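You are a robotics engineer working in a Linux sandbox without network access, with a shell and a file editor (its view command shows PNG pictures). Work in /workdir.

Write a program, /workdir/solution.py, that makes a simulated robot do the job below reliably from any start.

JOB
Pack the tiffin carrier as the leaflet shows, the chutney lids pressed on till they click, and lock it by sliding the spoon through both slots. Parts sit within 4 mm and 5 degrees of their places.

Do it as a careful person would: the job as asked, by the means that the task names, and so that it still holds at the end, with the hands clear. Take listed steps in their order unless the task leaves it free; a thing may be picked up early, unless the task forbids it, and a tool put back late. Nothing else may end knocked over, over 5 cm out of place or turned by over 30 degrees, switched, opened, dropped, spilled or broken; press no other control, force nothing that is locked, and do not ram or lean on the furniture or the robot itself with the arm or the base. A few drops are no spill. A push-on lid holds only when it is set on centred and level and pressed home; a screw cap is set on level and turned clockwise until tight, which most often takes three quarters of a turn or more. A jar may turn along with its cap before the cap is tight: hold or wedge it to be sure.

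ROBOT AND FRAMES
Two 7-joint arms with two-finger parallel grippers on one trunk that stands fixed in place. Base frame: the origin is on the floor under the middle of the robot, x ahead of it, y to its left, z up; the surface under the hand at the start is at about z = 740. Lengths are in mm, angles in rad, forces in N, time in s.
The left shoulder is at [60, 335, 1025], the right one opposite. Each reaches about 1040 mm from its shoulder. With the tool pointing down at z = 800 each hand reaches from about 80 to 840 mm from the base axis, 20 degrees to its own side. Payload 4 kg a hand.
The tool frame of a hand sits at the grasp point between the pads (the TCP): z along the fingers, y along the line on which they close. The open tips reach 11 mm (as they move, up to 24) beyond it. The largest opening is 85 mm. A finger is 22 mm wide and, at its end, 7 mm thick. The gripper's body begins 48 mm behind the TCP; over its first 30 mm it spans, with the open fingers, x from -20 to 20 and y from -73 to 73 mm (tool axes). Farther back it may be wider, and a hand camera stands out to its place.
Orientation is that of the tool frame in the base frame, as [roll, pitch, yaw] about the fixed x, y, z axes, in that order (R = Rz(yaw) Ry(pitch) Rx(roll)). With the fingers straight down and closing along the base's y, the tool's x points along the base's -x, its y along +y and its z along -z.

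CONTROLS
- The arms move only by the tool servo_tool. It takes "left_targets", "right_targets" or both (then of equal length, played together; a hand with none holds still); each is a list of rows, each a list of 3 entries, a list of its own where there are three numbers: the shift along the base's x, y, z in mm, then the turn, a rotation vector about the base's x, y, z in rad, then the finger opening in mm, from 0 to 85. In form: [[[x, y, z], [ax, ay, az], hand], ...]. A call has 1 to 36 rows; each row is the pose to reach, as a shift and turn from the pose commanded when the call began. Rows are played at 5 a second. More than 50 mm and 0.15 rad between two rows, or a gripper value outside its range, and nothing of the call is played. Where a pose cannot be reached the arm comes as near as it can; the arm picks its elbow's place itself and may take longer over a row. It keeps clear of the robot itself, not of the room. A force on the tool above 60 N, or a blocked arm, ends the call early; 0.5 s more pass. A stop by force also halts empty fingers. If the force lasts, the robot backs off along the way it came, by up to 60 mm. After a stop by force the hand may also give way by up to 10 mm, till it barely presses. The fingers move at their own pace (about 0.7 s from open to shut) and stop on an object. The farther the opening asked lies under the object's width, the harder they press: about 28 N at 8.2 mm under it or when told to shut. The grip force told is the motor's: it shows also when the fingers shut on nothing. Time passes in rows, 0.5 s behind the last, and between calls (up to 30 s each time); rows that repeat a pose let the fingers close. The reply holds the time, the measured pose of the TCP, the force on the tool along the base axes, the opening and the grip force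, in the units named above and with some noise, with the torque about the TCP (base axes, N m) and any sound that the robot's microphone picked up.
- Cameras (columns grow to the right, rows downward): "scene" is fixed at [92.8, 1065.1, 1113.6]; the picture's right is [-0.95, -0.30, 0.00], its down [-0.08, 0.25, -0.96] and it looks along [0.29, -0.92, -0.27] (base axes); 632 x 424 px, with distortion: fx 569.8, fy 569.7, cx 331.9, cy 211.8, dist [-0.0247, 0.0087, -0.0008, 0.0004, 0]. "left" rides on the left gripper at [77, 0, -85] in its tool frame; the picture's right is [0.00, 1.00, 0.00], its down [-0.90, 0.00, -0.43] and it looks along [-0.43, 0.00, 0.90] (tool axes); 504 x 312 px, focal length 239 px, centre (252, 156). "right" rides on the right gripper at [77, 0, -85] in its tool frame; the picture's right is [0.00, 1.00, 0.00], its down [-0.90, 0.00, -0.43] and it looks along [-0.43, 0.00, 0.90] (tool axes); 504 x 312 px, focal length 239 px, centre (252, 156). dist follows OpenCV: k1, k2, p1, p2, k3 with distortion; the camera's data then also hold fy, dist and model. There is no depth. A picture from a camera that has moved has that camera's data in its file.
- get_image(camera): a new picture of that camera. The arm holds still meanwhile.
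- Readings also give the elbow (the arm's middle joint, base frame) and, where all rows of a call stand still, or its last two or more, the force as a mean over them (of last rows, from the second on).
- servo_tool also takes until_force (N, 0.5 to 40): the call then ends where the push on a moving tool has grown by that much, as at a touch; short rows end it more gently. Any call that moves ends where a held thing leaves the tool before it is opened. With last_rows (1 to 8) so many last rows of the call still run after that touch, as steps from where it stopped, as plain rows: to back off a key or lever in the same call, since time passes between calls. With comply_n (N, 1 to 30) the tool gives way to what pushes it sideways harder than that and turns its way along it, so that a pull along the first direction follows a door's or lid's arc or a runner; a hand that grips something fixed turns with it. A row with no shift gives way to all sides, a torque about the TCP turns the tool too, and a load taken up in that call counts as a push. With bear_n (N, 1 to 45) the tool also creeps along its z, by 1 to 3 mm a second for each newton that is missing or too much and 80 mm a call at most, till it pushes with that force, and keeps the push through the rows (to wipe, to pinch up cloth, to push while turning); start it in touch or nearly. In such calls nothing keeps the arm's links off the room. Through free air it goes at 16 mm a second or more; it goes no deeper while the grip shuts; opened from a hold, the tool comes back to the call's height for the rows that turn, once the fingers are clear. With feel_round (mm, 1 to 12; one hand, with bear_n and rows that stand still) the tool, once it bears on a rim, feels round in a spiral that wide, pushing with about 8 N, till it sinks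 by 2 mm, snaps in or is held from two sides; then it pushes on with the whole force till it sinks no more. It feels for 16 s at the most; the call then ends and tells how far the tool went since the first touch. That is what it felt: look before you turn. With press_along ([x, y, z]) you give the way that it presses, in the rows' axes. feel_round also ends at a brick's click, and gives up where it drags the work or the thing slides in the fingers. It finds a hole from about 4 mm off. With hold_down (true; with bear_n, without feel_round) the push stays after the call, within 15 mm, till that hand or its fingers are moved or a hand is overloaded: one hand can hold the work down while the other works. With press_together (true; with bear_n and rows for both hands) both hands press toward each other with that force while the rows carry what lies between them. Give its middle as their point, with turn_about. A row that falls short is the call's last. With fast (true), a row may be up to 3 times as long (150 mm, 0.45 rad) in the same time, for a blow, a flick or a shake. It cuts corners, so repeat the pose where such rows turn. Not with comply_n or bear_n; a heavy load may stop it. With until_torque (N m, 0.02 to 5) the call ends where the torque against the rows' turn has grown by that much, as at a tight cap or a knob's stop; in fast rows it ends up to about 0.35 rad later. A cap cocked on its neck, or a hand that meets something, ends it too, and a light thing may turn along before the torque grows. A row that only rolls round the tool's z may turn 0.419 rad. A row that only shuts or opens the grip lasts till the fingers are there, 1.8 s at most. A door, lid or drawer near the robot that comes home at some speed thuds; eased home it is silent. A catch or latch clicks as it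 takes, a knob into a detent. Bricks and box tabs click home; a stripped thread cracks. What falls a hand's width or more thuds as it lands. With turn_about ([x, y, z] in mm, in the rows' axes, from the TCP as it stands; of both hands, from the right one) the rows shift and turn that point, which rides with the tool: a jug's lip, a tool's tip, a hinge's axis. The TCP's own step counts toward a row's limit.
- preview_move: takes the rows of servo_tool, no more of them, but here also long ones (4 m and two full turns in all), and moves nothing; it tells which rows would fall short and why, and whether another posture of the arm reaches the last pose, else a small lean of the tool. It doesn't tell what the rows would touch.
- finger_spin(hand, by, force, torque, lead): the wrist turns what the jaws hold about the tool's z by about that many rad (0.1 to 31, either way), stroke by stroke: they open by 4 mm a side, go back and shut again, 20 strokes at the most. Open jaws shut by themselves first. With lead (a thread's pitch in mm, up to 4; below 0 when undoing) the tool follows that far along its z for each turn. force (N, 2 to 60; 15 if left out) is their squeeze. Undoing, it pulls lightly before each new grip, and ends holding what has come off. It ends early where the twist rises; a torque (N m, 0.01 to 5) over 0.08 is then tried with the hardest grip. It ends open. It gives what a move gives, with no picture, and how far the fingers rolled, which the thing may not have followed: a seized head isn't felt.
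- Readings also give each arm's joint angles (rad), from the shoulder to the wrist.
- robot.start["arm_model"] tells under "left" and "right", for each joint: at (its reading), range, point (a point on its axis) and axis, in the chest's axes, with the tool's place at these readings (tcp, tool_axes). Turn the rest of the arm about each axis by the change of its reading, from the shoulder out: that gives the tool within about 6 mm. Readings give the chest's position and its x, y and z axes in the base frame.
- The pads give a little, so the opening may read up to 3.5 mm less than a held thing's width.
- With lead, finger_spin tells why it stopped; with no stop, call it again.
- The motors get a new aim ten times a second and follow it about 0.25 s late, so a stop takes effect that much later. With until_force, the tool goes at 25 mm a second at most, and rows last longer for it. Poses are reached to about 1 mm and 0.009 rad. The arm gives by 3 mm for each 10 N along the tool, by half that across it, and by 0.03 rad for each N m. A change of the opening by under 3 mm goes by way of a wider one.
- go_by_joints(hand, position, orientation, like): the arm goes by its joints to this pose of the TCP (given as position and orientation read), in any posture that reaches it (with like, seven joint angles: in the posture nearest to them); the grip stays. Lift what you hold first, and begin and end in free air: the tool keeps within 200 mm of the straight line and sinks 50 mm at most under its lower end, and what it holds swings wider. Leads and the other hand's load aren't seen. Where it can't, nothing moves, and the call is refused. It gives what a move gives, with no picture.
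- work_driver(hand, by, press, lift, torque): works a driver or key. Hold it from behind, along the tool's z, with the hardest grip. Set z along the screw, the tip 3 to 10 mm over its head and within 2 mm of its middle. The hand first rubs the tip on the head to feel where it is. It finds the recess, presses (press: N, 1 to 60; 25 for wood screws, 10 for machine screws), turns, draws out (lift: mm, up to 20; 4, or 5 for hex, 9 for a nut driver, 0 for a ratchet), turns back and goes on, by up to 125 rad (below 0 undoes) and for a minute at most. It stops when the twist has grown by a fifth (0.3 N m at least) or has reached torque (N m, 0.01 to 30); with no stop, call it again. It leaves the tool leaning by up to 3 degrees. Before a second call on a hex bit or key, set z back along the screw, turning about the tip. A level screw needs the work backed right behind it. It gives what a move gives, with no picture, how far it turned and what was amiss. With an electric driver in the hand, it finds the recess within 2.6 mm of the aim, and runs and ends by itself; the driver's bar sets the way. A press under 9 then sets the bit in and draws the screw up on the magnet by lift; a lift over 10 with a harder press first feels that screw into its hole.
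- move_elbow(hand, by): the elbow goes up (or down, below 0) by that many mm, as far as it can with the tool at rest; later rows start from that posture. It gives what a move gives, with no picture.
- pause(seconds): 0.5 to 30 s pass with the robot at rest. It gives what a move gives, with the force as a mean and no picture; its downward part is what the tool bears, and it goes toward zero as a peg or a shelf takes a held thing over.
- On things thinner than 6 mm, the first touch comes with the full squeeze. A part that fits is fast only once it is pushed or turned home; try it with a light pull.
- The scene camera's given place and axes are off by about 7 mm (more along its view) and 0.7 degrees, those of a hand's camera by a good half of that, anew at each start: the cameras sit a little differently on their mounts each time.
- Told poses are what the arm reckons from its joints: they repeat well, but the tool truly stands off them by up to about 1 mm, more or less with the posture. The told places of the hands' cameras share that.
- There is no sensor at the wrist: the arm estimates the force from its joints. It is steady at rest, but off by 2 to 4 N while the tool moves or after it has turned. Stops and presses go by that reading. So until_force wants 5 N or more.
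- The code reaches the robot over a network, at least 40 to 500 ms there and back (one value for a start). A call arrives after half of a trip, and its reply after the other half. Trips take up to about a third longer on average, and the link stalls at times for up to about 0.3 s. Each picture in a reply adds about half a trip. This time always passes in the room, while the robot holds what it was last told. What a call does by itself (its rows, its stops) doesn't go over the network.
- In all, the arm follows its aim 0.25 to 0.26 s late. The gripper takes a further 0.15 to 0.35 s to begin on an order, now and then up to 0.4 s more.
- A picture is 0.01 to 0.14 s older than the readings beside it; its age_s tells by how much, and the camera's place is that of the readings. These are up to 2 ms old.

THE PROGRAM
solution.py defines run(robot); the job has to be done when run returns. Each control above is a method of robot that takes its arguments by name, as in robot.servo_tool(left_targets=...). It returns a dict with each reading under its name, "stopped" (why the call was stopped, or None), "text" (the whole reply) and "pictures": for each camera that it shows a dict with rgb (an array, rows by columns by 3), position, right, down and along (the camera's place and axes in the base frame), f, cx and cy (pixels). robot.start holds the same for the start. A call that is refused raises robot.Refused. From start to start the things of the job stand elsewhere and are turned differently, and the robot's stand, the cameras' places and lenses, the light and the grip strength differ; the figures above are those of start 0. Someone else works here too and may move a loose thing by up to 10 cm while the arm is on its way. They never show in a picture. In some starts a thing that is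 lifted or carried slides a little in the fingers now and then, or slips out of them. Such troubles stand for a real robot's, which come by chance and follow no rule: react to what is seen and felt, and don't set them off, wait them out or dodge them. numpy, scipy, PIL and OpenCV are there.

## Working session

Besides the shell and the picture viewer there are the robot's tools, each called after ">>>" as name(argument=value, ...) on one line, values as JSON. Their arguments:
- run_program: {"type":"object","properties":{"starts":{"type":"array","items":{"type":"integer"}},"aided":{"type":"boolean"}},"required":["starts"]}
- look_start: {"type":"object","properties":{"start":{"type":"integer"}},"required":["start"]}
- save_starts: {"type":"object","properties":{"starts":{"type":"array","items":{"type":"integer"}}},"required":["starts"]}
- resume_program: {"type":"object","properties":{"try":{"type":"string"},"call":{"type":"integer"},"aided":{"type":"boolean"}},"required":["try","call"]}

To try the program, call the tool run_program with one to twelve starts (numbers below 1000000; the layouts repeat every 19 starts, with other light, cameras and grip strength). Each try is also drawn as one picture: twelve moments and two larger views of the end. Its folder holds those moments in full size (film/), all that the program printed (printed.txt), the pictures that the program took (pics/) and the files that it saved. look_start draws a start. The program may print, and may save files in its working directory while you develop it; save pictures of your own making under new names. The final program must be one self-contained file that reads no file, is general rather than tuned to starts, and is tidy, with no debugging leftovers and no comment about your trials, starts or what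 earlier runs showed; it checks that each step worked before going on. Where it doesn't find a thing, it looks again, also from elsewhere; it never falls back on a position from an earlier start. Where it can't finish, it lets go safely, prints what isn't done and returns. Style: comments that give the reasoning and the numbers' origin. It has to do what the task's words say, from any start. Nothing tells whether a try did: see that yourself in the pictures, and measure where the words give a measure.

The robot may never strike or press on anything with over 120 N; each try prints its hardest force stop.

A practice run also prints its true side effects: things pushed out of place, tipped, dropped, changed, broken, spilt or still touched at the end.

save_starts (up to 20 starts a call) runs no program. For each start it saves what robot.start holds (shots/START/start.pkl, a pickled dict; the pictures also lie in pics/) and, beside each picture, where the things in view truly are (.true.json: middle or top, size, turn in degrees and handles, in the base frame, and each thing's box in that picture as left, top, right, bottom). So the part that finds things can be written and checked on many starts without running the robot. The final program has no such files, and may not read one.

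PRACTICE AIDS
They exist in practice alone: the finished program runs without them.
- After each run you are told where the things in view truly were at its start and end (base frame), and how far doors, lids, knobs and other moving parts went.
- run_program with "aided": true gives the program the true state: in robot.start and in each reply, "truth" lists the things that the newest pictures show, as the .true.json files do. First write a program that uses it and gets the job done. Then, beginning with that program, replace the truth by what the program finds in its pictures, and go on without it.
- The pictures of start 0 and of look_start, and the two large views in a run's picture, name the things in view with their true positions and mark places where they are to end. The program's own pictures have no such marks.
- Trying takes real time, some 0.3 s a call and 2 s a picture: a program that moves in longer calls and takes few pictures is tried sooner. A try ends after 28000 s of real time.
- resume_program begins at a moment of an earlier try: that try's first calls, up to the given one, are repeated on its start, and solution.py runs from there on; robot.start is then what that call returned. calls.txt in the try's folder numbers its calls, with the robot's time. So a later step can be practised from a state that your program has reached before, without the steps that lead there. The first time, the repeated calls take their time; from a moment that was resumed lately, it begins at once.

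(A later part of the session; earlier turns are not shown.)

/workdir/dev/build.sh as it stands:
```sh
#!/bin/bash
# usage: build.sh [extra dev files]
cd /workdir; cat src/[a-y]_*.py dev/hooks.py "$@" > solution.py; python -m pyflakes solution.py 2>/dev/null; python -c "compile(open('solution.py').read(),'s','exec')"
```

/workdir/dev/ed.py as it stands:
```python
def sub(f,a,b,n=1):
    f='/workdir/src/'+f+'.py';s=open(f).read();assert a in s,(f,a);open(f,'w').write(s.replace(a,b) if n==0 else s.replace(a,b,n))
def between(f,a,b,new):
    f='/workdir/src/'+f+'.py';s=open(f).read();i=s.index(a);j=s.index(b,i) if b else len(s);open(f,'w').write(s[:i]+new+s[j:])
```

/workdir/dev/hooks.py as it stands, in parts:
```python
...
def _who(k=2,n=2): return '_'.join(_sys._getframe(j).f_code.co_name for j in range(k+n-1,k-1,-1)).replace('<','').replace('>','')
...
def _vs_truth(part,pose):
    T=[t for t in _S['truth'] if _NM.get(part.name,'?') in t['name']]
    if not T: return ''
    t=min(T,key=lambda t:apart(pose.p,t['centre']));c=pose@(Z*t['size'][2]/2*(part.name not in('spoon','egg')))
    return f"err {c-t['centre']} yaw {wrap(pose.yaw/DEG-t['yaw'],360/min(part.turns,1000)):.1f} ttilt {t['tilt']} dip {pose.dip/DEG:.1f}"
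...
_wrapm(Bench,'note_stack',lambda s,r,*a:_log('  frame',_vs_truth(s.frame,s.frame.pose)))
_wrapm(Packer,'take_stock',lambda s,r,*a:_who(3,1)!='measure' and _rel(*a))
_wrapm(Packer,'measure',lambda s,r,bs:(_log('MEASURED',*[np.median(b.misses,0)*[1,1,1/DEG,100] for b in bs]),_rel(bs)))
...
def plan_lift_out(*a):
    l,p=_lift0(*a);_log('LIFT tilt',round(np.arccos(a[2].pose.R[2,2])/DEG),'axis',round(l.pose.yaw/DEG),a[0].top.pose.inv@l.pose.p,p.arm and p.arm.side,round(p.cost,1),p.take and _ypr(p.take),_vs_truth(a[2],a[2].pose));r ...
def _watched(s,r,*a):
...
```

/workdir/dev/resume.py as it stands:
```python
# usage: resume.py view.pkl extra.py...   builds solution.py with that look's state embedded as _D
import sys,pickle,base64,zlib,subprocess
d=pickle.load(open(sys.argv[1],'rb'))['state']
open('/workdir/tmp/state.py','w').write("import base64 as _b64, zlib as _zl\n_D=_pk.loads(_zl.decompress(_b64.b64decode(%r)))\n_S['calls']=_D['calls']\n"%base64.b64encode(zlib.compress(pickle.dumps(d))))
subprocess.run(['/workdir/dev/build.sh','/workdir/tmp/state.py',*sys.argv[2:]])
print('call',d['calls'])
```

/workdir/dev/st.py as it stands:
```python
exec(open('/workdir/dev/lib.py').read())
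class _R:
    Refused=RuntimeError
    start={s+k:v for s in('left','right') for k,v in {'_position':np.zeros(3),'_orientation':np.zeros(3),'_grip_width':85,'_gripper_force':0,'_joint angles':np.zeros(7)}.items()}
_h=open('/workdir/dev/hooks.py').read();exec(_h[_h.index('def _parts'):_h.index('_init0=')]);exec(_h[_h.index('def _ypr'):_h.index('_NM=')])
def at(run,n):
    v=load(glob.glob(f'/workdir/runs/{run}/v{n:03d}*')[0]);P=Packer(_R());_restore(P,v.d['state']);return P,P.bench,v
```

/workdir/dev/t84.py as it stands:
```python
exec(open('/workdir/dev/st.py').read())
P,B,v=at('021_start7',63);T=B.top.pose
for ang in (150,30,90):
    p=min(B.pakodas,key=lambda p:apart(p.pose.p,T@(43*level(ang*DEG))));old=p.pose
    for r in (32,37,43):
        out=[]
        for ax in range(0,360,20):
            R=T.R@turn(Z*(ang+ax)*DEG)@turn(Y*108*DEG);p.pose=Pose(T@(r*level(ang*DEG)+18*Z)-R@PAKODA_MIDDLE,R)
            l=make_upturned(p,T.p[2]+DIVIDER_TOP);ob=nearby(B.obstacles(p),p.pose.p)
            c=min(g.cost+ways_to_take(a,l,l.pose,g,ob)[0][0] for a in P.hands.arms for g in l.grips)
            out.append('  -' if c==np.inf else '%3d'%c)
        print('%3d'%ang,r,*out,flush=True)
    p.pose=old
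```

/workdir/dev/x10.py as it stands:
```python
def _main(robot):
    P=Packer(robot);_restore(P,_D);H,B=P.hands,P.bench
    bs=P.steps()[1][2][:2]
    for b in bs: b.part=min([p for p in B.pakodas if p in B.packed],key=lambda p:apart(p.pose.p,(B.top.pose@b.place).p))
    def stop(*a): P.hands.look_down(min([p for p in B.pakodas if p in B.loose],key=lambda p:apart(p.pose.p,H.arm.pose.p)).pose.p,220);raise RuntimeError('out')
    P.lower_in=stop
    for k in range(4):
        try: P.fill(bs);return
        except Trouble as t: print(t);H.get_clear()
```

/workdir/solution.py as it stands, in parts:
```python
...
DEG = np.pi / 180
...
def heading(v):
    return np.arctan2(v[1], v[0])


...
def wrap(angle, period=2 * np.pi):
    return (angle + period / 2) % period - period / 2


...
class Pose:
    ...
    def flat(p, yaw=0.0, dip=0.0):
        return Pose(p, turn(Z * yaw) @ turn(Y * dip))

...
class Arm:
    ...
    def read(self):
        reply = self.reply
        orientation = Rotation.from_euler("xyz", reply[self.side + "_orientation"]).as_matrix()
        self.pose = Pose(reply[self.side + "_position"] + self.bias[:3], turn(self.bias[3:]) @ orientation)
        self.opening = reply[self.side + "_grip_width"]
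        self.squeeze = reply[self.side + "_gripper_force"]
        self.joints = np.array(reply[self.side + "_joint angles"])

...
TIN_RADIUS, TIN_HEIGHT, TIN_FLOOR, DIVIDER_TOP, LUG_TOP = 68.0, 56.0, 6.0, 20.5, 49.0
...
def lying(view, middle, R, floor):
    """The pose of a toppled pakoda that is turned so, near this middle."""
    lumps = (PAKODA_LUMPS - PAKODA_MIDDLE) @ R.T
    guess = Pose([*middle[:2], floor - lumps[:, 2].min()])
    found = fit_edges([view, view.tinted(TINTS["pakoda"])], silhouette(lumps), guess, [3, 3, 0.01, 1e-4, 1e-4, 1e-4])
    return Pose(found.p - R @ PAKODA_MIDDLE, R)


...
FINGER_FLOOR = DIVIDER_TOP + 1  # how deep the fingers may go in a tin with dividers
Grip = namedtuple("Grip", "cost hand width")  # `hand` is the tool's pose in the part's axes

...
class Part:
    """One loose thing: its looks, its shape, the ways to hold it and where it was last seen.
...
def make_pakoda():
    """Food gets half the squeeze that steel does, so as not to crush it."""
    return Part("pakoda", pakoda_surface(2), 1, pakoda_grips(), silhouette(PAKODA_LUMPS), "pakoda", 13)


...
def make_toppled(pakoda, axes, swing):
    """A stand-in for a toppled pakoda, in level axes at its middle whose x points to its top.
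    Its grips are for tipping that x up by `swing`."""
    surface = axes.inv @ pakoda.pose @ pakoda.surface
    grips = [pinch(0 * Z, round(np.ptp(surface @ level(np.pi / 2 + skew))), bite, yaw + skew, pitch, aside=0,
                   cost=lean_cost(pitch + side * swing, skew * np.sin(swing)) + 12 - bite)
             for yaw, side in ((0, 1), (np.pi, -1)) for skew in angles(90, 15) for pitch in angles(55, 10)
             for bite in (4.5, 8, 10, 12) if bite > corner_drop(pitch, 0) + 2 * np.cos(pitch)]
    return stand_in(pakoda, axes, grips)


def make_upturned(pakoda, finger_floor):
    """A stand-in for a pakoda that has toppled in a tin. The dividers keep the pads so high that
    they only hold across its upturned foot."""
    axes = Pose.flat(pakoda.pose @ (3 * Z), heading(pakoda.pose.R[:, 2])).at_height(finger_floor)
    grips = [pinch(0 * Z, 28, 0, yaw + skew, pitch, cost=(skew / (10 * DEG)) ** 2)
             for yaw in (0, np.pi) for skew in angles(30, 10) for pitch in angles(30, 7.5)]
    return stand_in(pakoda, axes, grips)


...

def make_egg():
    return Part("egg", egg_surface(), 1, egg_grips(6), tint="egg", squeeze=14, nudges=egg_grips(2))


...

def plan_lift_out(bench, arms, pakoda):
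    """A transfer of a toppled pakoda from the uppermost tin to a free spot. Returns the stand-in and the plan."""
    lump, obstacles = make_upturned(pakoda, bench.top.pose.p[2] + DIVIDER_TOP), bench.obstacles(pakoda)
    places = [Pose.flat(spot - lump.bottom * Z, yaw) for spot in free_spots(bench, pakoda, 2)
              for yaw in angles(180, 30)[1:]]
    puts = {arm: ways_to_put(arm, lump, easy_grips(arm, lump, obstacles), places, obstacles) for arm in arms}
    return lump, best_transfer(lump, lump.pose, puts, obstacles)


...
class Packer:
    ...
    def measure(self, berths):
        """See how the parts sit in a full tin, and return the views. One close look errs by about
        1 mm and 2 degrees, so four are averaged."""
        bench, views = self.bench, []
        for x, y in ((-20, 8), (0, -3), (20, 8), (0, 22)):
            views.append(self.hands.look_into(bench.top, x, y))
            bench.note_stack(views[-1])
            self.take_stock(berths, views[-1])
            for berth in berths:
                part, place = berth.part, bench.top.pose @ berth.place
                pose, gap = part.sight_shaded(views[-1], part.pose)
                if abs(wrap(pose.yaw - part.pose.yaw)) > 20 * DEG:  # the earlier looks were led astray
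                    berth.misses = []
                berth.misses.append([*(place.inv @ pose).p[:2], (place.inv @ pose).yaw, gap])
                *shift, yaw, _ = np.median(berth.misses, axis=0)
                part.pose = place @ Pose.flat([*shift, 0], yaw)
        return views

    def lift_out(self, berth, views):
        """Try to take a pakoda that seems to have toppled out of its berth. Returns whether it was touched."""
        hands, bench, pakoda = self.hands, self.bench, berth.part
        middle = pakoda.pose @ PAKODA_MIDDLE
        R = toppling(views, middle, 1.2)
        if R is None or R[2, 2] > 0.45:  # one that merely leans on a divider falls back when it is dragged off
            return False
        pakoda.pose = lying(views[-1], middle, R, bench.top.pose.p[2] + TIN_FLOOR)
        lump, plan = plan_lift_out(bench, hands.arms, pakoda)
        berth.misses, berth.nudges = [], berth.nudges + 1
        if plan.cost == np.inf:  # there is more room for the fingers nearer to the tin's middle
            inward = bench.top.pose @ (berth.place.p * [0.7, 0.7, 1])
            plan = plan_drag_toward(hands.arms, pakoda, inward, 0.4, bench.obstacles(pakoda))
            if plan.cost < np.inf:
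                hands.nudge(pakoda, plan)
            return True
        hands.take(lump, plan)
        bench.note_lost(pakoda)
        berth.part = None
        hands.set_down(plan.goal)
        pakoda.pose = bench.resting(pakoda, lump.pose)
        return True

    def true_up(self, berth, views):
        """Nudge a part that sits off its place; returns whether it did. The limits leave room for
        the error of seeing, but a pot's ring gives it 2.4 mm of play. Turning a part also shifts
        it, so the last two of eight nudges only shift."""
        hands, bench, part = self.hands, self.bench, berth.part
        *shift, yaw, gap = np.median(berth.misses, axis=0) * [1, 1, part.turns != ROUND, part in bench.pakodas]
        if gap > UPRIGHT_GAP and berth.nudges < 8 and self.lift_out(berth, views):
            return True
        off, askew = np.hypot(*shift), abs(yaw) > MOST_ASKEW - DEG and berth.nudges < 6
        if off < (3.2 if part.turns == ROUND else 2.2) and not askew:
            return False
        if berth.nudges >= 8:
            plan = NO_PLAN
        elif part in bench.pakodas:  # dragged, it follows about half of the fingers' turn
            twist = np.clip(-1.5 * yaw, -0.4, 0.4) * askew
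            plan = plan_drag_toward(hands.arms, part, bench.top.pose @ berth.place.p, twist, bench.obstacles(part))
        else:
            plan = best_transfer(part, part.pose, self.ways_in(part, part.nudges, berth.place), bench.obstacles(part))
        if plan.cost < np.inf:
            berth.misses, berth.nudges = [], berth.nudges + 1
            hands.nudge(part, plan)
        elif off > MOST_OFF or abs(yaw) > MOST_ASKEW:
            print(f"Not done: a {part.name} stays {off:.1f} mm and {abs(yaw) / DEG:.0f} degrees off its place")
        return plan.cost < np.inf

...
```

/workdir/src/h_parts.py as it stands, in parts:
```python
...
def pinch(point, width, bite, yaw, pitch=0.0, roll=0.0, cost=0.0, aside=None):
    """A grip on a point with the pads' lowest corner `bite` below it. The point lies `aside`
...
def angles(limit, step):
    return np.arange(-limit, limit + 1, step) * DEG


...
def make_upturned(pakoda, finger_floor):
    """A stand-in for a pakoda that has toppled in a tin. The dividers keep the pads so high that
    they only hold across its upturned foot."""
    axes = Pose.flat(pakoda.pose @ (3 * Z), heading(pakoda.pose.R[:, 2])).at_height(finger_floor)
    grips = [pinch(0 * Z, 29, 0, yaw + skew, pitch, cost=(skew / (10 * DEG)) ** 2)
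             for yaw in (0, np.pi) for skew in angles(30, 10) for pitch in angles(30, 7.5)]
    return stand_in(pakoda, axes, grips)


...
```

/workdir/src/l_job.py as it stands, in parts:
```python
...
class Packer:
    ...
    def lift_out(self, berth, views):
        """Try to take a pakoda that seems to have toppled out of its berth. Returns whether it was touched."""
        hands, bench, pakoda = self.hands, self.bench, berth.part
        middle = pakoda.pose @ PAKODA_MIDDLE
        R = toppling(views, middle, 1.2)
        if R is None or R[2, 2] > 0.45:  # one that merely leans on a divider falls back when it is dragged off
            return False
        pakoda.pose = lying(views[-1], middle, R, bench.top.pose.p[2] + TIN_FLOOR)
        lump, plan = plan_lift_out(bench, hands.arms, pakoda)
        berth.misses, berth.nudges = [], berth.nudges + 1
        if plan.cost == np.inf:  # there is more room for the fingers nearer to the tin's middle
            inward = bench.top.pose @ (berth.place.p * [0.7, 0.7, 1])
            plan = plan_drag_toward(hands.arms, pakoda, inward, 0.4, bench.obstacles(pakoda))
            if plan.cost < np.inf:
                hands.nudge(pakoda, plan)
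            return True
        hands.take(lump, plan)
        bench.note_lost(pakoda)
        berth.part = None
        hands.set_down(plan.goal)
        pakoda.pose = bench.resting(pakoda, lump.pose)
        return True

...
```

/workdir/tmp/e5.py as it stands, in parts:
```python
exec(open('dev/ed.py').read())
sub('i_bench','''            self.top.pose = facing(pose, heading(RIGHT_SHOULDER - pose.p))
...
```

```bash
cd /workdir; cat > tmp/e.py <<'E'
exec(open('dev/ed.py').read())
sub('l_job','''                if abs(wrap(pose.yaw - part.pose.yaw)) > 20 * DEG:  # the earlier looks were led astray
                    berth.misses = []
                berth.misses.append([*(place.inv @ pose).p[:2], (place.inv @ pose).yaw, gap])
''','''                miss = place.inv @ pose
                berth.misses.append([*miss.p[:2], miss.yaw, gap])
''')
sub('l_job','''        pakoda.pose = lying(views[-1], middle, R, bench.top.pose.p[2] + TIN_FLOOR)
        lump, plan = plan_lift_out(bench, hands.arms, pakoda)
''','''        pose = lying(views[-1], middle, R, bench.top.pose.p[2] + TIN_FLOOR)
        lump, plan = plan_lift_out(bench, hands.arms, pakoda, pose)
''')
sub('j_plan','def plan_lift_out(bench, arms, pakoda):','def plan_lift_out(bench, arms, pakoda, pose):')
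sub('j_plan','make_upturned(pakoda, bench','make_upturned(pakoda, pose, bench')
sub('h_parts','def make_upturned(pakoda, finger_floor):','def make_upturned(pakoda, pose, finger_floor):')
sub('h_parts','Pose.flat(pakoda.pose @ (3 * Z), heading(pakoda.pose.R[:, 2]))','Pose.flat(pose @ (3 * Z), heading(pose.R[:, 2]))')
between('h_parts','''    return stand_in(pakoda, axes, grips)


def stand_in''','def make_egg','''    return stand_in(axes, axes.inv @ pose @ pakoda.surface, grips)


def stand_in(axes, surface, grips):
    lump = Part("pakoda", surface, 1, grips, tint="pakoda", squeeze=PAKODA_SQUEEZE)
    lump.pose, lump.least_score = axes, 0.25
    return lump


''')
sub('h_parts','    return stand_in(pakoda, axes, grips)\n','    return stand_in(axes, surface, grips)\n')
sub('h_parts','''    """Food gets half the squeeze that steel does, so as not to crush it."""
''','')
sub('h_parts','"pakoda", 13)','"pakoda", PAKODA_SQUEEZE)')
sub('h_parts','Grip = namedtuple','PAKODA_SQUEEZE = 13.0  # from about 19 N it gets dented\nGrip = namedtuple')
s=open('dev/hooks.py').read().replace("round(np.arccos(a[2].pose.R[2,2])/DEG),'axis'","round(np.arccos(a[3].R[2,2])/DEG),'axis'").replace("_vs_truth(a[2],a[2].pose));return l,p","_vs_truth(a[2],a[3]));return l,p").replace("_who(3,1)!='measure' and","_who(4,1)!='measure' and");open('dev/hooks.py','w').write(s)
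E
python tmp/e.py; python dev/resume.py $(ls runs/021_start7/v036*) dev/x10.py; sed -i 's/for x, y in ((-20, 8), (0, -3), (20, 8), (0, 22)):/for x, y in ((0, -3),):/; s/and berth.nudges < 8 and self.lift_out/and (berth.nudges < 5 or 1\/0) and self.lift_out/' solution.py
```

```text
call 186
```

>>> resume_program(try="021_start7", call=186, aided=true)

```text
start 7: the program ran to its end; ended at 581 s after 111 calls; force stops 0; side effects: none; picture: runs/024_start7/film.png
truly, at the start (base frame, mm): tiffin frame middle [463.0, 228.0, 845.0], turned -90.0 degrees; red-banded tin middle [524.0, 420.0, 772.0], turned -90.0 degrees; yellow-banded tin middle [374.0, 590.0, 772.0], turned -90.0 degrees; green-banded tin middle [374.0, 420.0, 772.0], turned -90.0 degrees; fried pakoda middle [575.0, 173.0, 752.0], turned -53.0 degrees; fried pakoda middle [259.0, 278.0, 752.0], turned 140.0 degrees; fried pakoda middle [400.0, -247.0, 752.0], turned 110.0 degrees; fried pakoda middle [441.0, 0.0, 756.0], turned 123.0 degrees; fried pakoda middle [346.0, 232.0, 752.0], turned -70.0 degrees; fried pakoda middle [344.0, -304.0, 752.0], turned -84.0 degrees; hard-boiled egg middle [345.0, -142.0, 764.0], turned -90.0 degrees; hard-boiled egg middle [363.0, -65.0, 764.0], turned -116.0 degrees; mint chutney pot middle [274.0, 23.0, 756.0], turned -136.0 degrees; tomato chutney pot middle [280.0, 197.0, 756.0], turned -165.0 degrees; tiffin lid middle [524.0, 590.0, 755.0], turned -90.0 degrees; locking spoon middle [551.0, -43.0, 757.0], turned -90.0 degrees
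truly, at the end (base frame, mm): tiffin frame middle [462.0, 228.0, 845.0], turned -90.0 degrees; red-banded tin middle [461.0, 229.0, 774.0], turned -90.0 degrees; yellow-banded tin middle [374.0, 590.0, 772.0], turned -90.0 degrees; green-banded tin middle [374.0, 420.0, 772.0], turned -90.0 degrees; fried pakoda middle [575.0, 173.0, 752.0], turned -53.0 degrees; fried pakoda middle [259.0, 278.0, 752.0], turned 140.0 degrees; fried pakoda middle [477.0, 256.0, 764.0], turned 91.0 degrees; fried pakoda middle [441.0, 0.0, 756.0], turned 123.0 degrees; fried pakoda middle [346.0, 232.0, 752.0], turned -70.0 degrees; fried pakoda middle [482.0, 190.0, 764.0], turned -60.0 degrees; hard-boiled egg middle [345.0, -142.0, 764.0], turned -90.0 degrees; hard-boiled egg middle [363.0, -65.0, 764.0], turned -116.0 degrees; mint chutney pot middle [274.0, 23.0, 756.0], turned -136.0 degrees; tomato chutney pot middle [280.0, 197.0, 756.0], turned -165.0 degrees; tiffin lid middle [524.0, 590.0, 755.0], turned -90.0 degrees; locking spoon middle [551.0, -43.0, 757.0], turned -90.0 degrees
the fingers did not close on the pakoda
the fingers did not close on the pakoda
the pakoda slipped out of the fingers
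the fingers did not close on the pakoda
sim 581.0 real 321 pics 14
```

```bash
cd /workdir; grep -E "LIFT|MEASURED|REL|PRINT|NUDGED|grip|feel_to|Error" runs/024_start7/log.txt | sed 's/red tin \[[^]]*\]//' | cut -c1-150
```

```text
387s c192 REL  -90.0 0 (0.4,-0.8 1d t0|-0.3,-0.1 1) (-5.7,-2.7 8d t108|-6.3,1.1 -151)
394s c197 MEASURED [-0.2 -0.2 -0.  45.5] [  -4.     0.3 -150.8   70.8]
394s c197 REL  -90.0 0 (0.4,-0.8 1d t0|-0.2,-0.2 -0) (-5.7,-2.7 8d t108|-4.0,0.3 -151)
394s c197 LIFT tilt 91 axis -27 [-36.3  12.4  20.5] None inf None err [-2.3  1.2  4. ] yaw -176.8 ttilt 108 dip -80.0
394s c197 NUDGED pakoda [ 0.8 -7.3  0. ] 22.9 [-129   20    0] 34.5
407s c200   grip 0.0 -> 0.0 35.6 F [-1.0, 1.7, 0.1]
414s c204   feel_to left 0.7 [-0.3 -0.1 -0.6] z 803.3 F [0.0, 0.1, -0.3]
437s c218 MEASURED [-0.3 -0.3 -0.3 48.6] [  -8.    -1.1 -135.9   74.7]
437s c218 REL  -90.0 0 (0.4,-0.8 0d t0|-0.3,-0.3 -0) (-7.4,-3.7 18d t108|-8.0,-1.1 -136)
437s c218 LIFT tilt 103 axis -5 [-28.3  11.9  20.5] left 20.8 [150   8   0] err [-1.6 -0.9  2. ] yaw -2.8 ttilt 108 dip -37.5
445s c221   grip 34.0 -> 34.0 0.1 F [-1.2, 0.2, -2.5]
452s c225   feel_to left 0.4 [-0.2  0.1  0.3] z 791.7 F [1.1, 2.0, 1.8]
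454s c226   grip 24.5 -> 24.8 0.0 F [2.4, 0.8, -0.2]
455s c227   grip 21.4 -> 21.2 0.1 F [1.7, 1.1, 0.5]
455s c227 PRINT the fingers did not close on the pakoda
467s c235 REL  -90.0 0 (0.4,-0.8 0d t0|-0.1,-0.4 -0) (-11.6,-0.4 30d t108|-13.7,3.1 -136)
475s c240 MEASURED [-0.2 -0.2 -0.  51.7] [ -12.6    2.4 -129.    80.8]
475s c240 REL  -90.0 0 (0.4,-0.8 0d t0|-0.2,-0.2 -0) (-11.6,-0.4 30d t108|-12.6,2.4 -129)
475s c240 LIFT tilt 115 axis 1 [-26.4   7.7  20.5] left 15.4 [30 22  0] err [-1.3 -0.2  0.6] yaw -3.1 ttilt 108 dip -8.3
485s c243   grip 36.2 -> 36.0 0.0 F [-2.4, 1.5, 0.8]
493s c247   feel_to left 1.2 [ 0.5 -1.1  0.2] z 792.7 F [0.4, -1.3, -0.1]
494s c248   grip 24.5 -> 26.0 6.0 F [0.9, -2.6, 2.1]
495s c249   grip 21.4 -> 20.0 0.6 F [0.1, -0.4, -1.1]
495s c249 PRINT the fingers did not close on the pakoda
507s c257 REL  -91.0 0 (0.4,-0.1 1d t0|0.1,-0.8 -0) (-11.4,-2.0 21d t108|-10.7,1.7 -129)
516s c262 MEASURED [-0.2 -0.2 -0.  49.7] [ -11.4    1.3 -130.1   78. ]
516s c262 REL  -91.0 0 (0.4,-0.1 1d t0|-0.2,-0.2 -0) (-11.4,-2.0 21d t108|-11.4,1.3 -130)
516s c262 LIFT tilt 106 axis -4 [-26.8   6.2  20.5] left 17.5 [150  15   0] err [-4.4  0.5  1.3] yaw -0.6 ttilt 108 dip -20.9
524s c265   grip 34.0 -> 34.4 0.0 F [2.0, -0.9, -1.9]
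532s c269   feel_to left 0.6 [ 0.4 -0.   0.4] z 792.6 F [1.4, 1.2, 2.6]
533s c270   grip 24.5 -> 26.4 4.7 F [0.5, 2.0, 3.8]
535s c271   grip 21.4 -> 22.4 2.7 F [-2.0, 1.5, 7.5]
536s c272 PRINT the pakoda slipped out of the fingers
538s c274   grip 29.0 -> 28.8 0.1 F [-1.4, 0.3, 0.0]
549s c281 REL  -90.0 0 (0.4,-0.8 0d t0|0.8,-1.1 -0) (-10.8,0.1 32d t108|-13.3,3.5 -130)
557s c286 MEASURED [-0.2 -0.2 -0.  47.7] [ -12.4    2.6 -127.4   82.7]
557s c286 REL  -90.0 0 (0.4,-0.8 0d t0|-0.2,-0.2 -0) (-10.8,0.1 32d t108|-12.4,2.6 -127)
557s c286 LIFT tilt 108 axis 8 [-25.8   7.3  20.5] left 10.5 [20 22  0] err [-1.6 -0.3  1.2] yaw -1.7 ttilt 108 dip -22.5
568s c289   grip 36.2 -> 36.0 0.0 F [-3.6, 0.7, 1.3]
575s c293   feel_to left 0.8 [-0.2  0.1  0.7] z 793.3 F [0.7, -1.1, 3.1]
576s c294   grip 24.5 -> 25.2 0.6 F [0.2, -1.6, 4.2]
578s c295   grip 21.4 -> 21.6 0.5 F [-0.8, -2.5, 5.8]
578s c295 PRINT the fingers did not close on the pakoda
```

```bash
cd /workdir; cat > tmp/e.py <<'E'
exec(open('dev/ed.py').read())
between('h_parts','    grips = [pinch(0 * Z, 29, 0','    return stand_in(axes, axes.inv','''    grips = [pinch(0 * Z, 29, 0, yaw + skew, pitch, cost=(skew / (3 * DEG)) ** 2)
             for yaw in (0, np.pi) for skew in angles(10, 5) for pitch in angles(35, 5)]
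''')
sub('h_parts','''they only hold across its upturned foot."""''','''they only hold squarely across its upturned foot."""''')
E
python tmp/e.py; sed -i 's/for r in (32,37,43)/for r in (30,33,37)/; s/range(0,360,20)/range(0,360,12)/' dev/t84.py; python dev/t84.py
```

```text
Traceback (most recent call last):
  File "/workdir/dev/t84.py", line 9, in <module>
    l=make_upturned(p,T.p[2]+DIVIDER_TOP);ob=nearby(B.obstacles(p),p.pose.p)
TypeError: make_upturned() missing 1 required positional argument: 'finger_floor'
```

```bash
cd /workdir; sed -i 's/make_upturned(p,T/make_upturned(p,p.pose,T/' dev/t84.py; python dev/t84.py
```

```text
150 30   -   -   -   -   -   8   7   8  22   -   -   -   -   -  15   9  17   -   -   -   -   -  22  21  29   -  41  11  24   -
150 33  39   -   -   -   -  10  13   -   -   -   -   -   -  23   9   9  13   -   -   -   -   -   -   -  35   -   -  12  16  28
150 37  32   -   -   -  32   -   -   -   -   -   -   -   -   -  22  12  31   -   -   -   -   -   -   -   -   -   -  20   9  14
 30 30   -   -   -   -  37   -  29  21  22   -   -   -   -   -   -   9  11  20   -   -   -   -   -   8   7   6   -   -   -   -
 30 33   -   -  23  24   -   -  35   -   -   -   -   -   -   -   -   9   8  20   -   -   -   -   -   -  13  10  25   -   -   -
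 30 37   -  28  11  21   -   -   -   -   -   -   -   -   -   -  27  12  22   -   -   -   -   -   -   -   -   -  32   -   -   -
 90 30   -   -  24  19  10   6  17  35   -   -   -   -   -  19  11   9  21  37   -   -   -   -   -  18  25   8  10  27   -   -
 90 33  29   -  30  11   6   6  29   -   -   -   -   -   -   -  12   7  12  21   -   -   -   -   -   -  29   6   5  14  33   -
 90 37  16  29  13   7  13   -   -   -   -   -   -   -   -   -  18   7  18   -   -   -   -   -   -   -   -   -  13   5  13  35
```

```bash
cd /workdir; sed -i 's/        if plan.cost == np.inf:  # there is more room for the fingers nearer/        if plan.cost > 32:  # there is more room for the fingers nearer/' src/l_job.py; python dev/resume.py $(ls runs/021_start7/v036*) dev/x10.py; sed -i 's/for x, y in ((-20, 8), (0, -3), (20, 8), (0, 22)):/for x, y in ((0, -3),):/; s/and berth.nudges < 8 and self.lift_out/and (berth.nudges < 7 or 1\/0) and self.lift_out/' solution.py
```

```text
call 186
```

>>> resume_program(try="021_start7", call=186, aided=true)

```text
start 7: the program ran to its end; ended at 673 s after 158 calls; force stops 0; side effects: none; picture: runs/025_start7/film.png
truly, at the start (base frame, mm): tiffin frame middle [463.0, 228.0, 845.0], turned -90.0 degrees; red-banded tin middle [524.0, 420.0, 772.0], turned -90.0 degrees; yellow-banded tin middle [374.0, 590.0, 772.0], turned -90.0 degrees; green-banded tin middle [374.0, 420.0, 772.0], turned -90.0 degrees; fried pakoda middle [575.0, 173.0, 752.0], turned -53.0 degrees; fried pakoda middle [259.0, 278.0, 752.0], turned 140.0 degrees; fried pakoda middle [400.0, -247.0, 752.0], turned 110.0 degrees; fried pakoda middle [441.0, 0.0, 756.0], turned 123.0 degrees; fried pakoda middle [346.0, 232.0, 752.0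], turned -70.0 degrees; fried pakoda middle [344.0, -304.0, 752.0], turned -84.0 degrees; hard-boiled egg middle [345.0, -142.0, 764.0], turned -90.0 degrees; hard-boiled egg middle [363.0, -65.0, 764.0], turned -116.0 degrees; mint chutney pot middle [274.0, 23.0, 756.0], turned -136.0 degrees; tomato chutney pot middle [280.0, 197.0, 756.0], turned -165.0 degrees; tiffin lid middle [524.0, 590.0, 755.0], turned -90.0 degrees; locking spoon middle [551.0, -43.0, 757.0], turned -90.0 degrees
truly, at the end (base frame, mm): tiffin frame middle [463.0, 228.0, 845.0], turned -90.0 degrees; red-banded tin middle [463.0, 229.0, 774.0], turned -91.0 degrees; yellow-banded tin middle [374.0, 590.0, 772.0], turned -90.0 degrees; green-banded tin middle [374.0, 420.0, 772.0], turned -90.0 degrees; fried pakoda middle [575.0, 173.0, 752.0], turned -53.0 degrees; fried pakoda middle [259.0, 278.0, 752.0], turned 140.0 degrees; fried pakoda middle [481.0, 257.0, 764.0], turned 97.0 degrees; fried pakoda middle [441.0, 0.0, 756.0], turned 123.0 degrees; fried pakoda middle [346.0, 232.0, 752.0], turned -70.0 degrees; fried pakoda middle [484.0, 191.0, 764.0], turned -60.0 degrees; hard-boiled egg middle [345.0, -142.0, 764.0], turned -90.0 degrees; hard-boiled egg middle [363.0, -65.0, 764.0], turned -116.0 degrees; mint chutney pot middle [274.0, 23.0, 756.0], turned -136.0 degrees; tomato chutney pot middle [280.0, 197.0, 756.0], turned -165.0 degrees; tiffin lid middle [524.0, 590.0, 755.0], turned -90.0 degrees; locking spoon middle [551.0, -43.0, 757.0], turned -90.0 degrees
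the fingers did not close on the pakoda
the fingers did not close on the pakoda
the fingers did not close on the pakoda
 views)]:
                                         ~~~~~~~~~~~~^^^^^^^^^^^^^^
  File "solution.py", line 2253, in true_up
    if gap > UPRIGHT_GAP and (berth.nudges < 7 or 1/0) and self.lift_out(berth, views):
                                                  ~^~
ZeroDivisionError: division by zero

sim 672.6 real 481 pics 19
```

```bash
cd /workdir; grep -E "LIFT|REL|PRINT|NUDGED|grip|feel_to|Error" runs/025_start7/log.txt | sed 's/red tin \[[^]]*\]//' | cut -c1-150
```

```text
387s c192 REL  -90.0 0 (0.4,-0.8 1d t0|-0.4,-0.2 1) (-5.7,-2.7 8d t108|-6.3,1.3 -151)
393s c197 REL  -90.0 0 (0.4,-0.8 1d t0|-0.2,-0.2 2) (-5.7,-2.7 8d t108|-4.2,0.4 -150)
393s c197 LIFT tilt 93 axis -22 [-35.   12.   20.5] None inf None err [-2.   0.7  3.8] yaw -163.1 ttilt 108 dip -79.3
393s c197 NUDGED pakoda [ 0.9 -7.1  0. ] 22.9 [-130   20    0] 31.4
404s c200   grip 0.0 -> 0.0 35.8 F [-1.5, 0.4, -0.4]
412s c204   feel_to left 0.5 [-0.4 -0.   0.2] z 804.1 F [-0.4, -0.1, -0.2]
437s c219 REL  -90.0 0 (0.4,-0.8 0d t0|-0.3,-0.2 1) (-6.9,-4.6 21d t108|-7.6,-1.0 -132)
437s c219 LIFT tilt 94 axis -8 [-30.   11.   20.5] None inf None err [-3.3  0.   3.8] yaw -115.5 ttilt 108 dip -85.1
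437s c219 NUDGED pakoda [-3.5 -4.   0. ] 22.9 [-168   20    0] 16.9
447s c222   grip 0.0 -> 0.0 28.4 F [-2.8, -0.7, -2.1]
454s c226   feel_to left 1.5 [ 0.9 -0.1  1.2] z 801.4 F [2.2, 0.0, 2.2]
471s c236 REL  -90.0 0 (0.4,-0.8 0d t0|-0.2,-0.1 0) (-10.8,0.1 37d t108|-11.6,2.4 -117)
471s c236 LIFT tilt 108 axis 16 [-25.5   7.8  20.5] left 20.3 [10 25  0] err [-1.4  0.1  1. ] yaw 2.5 ttilt 108 dip -19.6
482s c239   grip 34.9 -> 35.2 0.1 F [-1.8, 0.6, 2.1]
490s c243   feel_to left 0.6 [-0.3 -0.6 -0. ] z 792.5 F [2.5, 1.1, 1.0]
491s c244   grip 24.5 -> 24.4 2.0 F [0.2, -1.0, 4.1]
492s c245   grip 21.4 -> 22.0 1.4 F [0.5, 1.0, 4.4]
492s c245 PRINT the fingers did not close on the pakoda
504s c253 REL  -91.0 0 (0.4,-0.1 1d t0|-0.4,-0.3 0) (-9.7,-1.0 36d t108|-11.3,2.6 -117)
514s c258 REL  -91.0 0 (0.4,-0.1 1d t0|-0.1,-0.1 0) (-9.7,-1.0 36d t108|-10.8,1.9 -120)
514s c258 LIFT tilt 100 axis 6 [-26.1   7.9  20.5] None inf None err [-1.8 -0.7  2.2] yaw -5.6 ttilt 108 dip -34.1
514s c258 NUDGED pakoda [ 0.6 -2.8  0. ] 22.9 [-179   20    0] 10.7
524s c261   grip 0.0 -> 0.0 36.2 F [4.0, -0.8, -0.7]
532s c265   feel_to left 0.5 [-0.2 -0.3 -0.3] z 803.6 F [0.4, -0.8, 0.8]
554s c278 REL  -91.0 0 (-0.1,-0.9 1d t0|-0.2,-0.1 1) (-10.2,-0.2 39d t108|-12.6,2.2 -90)
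554s c278 LIFT tilt 106 axis 16 [-25.2   7.6  20.5] left 20.2 [10 25  0] err [-2.  -0.2  1.2] yaw 2.0 ttilt 108 dip -19.3
564s c281   grip 35.0 -> 35.2 0.0 F [-1.9, -1.3, -0.6]
571s c285   feel_to left 0.3 [-0.2  0.2 -0. ] z 792.6 F [-0.7, -0.2, 0.6]
573s c286   grip 24.5 -> 24.4 1.4 F [-2.4, -0.1, 3.8]
574s c287   grip 21.4 -> 36.9 0.8 F [-1.8, 0.7, 5.9]
574s c287 PRINT the fingers did not close on the pakoda
586s c295 REL  -91.0 0 (0.4,-0.1 1d t0|0.8,-0.6 1) (-10.2,-0.2 37d t108|-11.7,3.5 -90)
595s c300 REL  -91.0 0 (0.4,-0.1 1d t0|-0.1,-0.1 0) (-10.2,-0.2 37d t108|-12.6,1.9 -89)
595s c300 LIFT tilt 107 axis 14 [-25.5   7.8  20.5] left 31.2 [-175  -30    0] err [-1.5  0.5  1. ] yaw 3.0 ttilt 108 dip -16.7
604s c304   grip 34.0 -> 34.0 0.0 F [1.4, -3.4, -0.8]
611s c308   feel_to left 1.1 [-0.2  0.6  0.9] z 793.4 F [-1.3, -1.7, 4.8]
612s c309   grip 24.5 -> 25.2 0.9 F [0.8, -2.3, 4.3]
613s c310   grip 21.4 -> 21.2 0.6 F [0.1, -0.4, 4.0]
613s c310 PRINT the fingers did not close on the pakoda
626s c319 REL  -91.0 0 (0.4,-0.1 1d t0|-0.2,0.1 0) (-9.7,-1.0 37d t108|-13.1,3.4 -89)
632s c324 REL  -91.0 0 (0.4,-0.1 1d t0|-0.1,-0.1 0) (-9.7,-1.0 37d t108|-12.3,2.0 -90)
632s c324 LIFT tilt 105 axis 14 [-25.    7.3  20.5] right 37.8 [10 30  0] err [-3.3 -0.3  1.1] yaw 3.8 ttilt 108 dip -16.1
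632s c324 NUDGED pakoda [ 1.4 -1.5  0. ] 22.9 [151  20   0] 19.6
644s c327   grip 0.0 -> 0.0 33.3 F [-0.4, -1.2, 0.4]
651s c331   feel_to left 0.5 [ 0.1  0.1 -0.5] z 803.4 F [-0.1, -0.9, -2.7]
673s c344 REL  -91.0 0 (0.4,-0.1 1d t0|-0.1,-0.1 0) (-9.7,-1.0 38d t108|-12.6,3.1 -63)
ZeroDivisionError: division by zero
```

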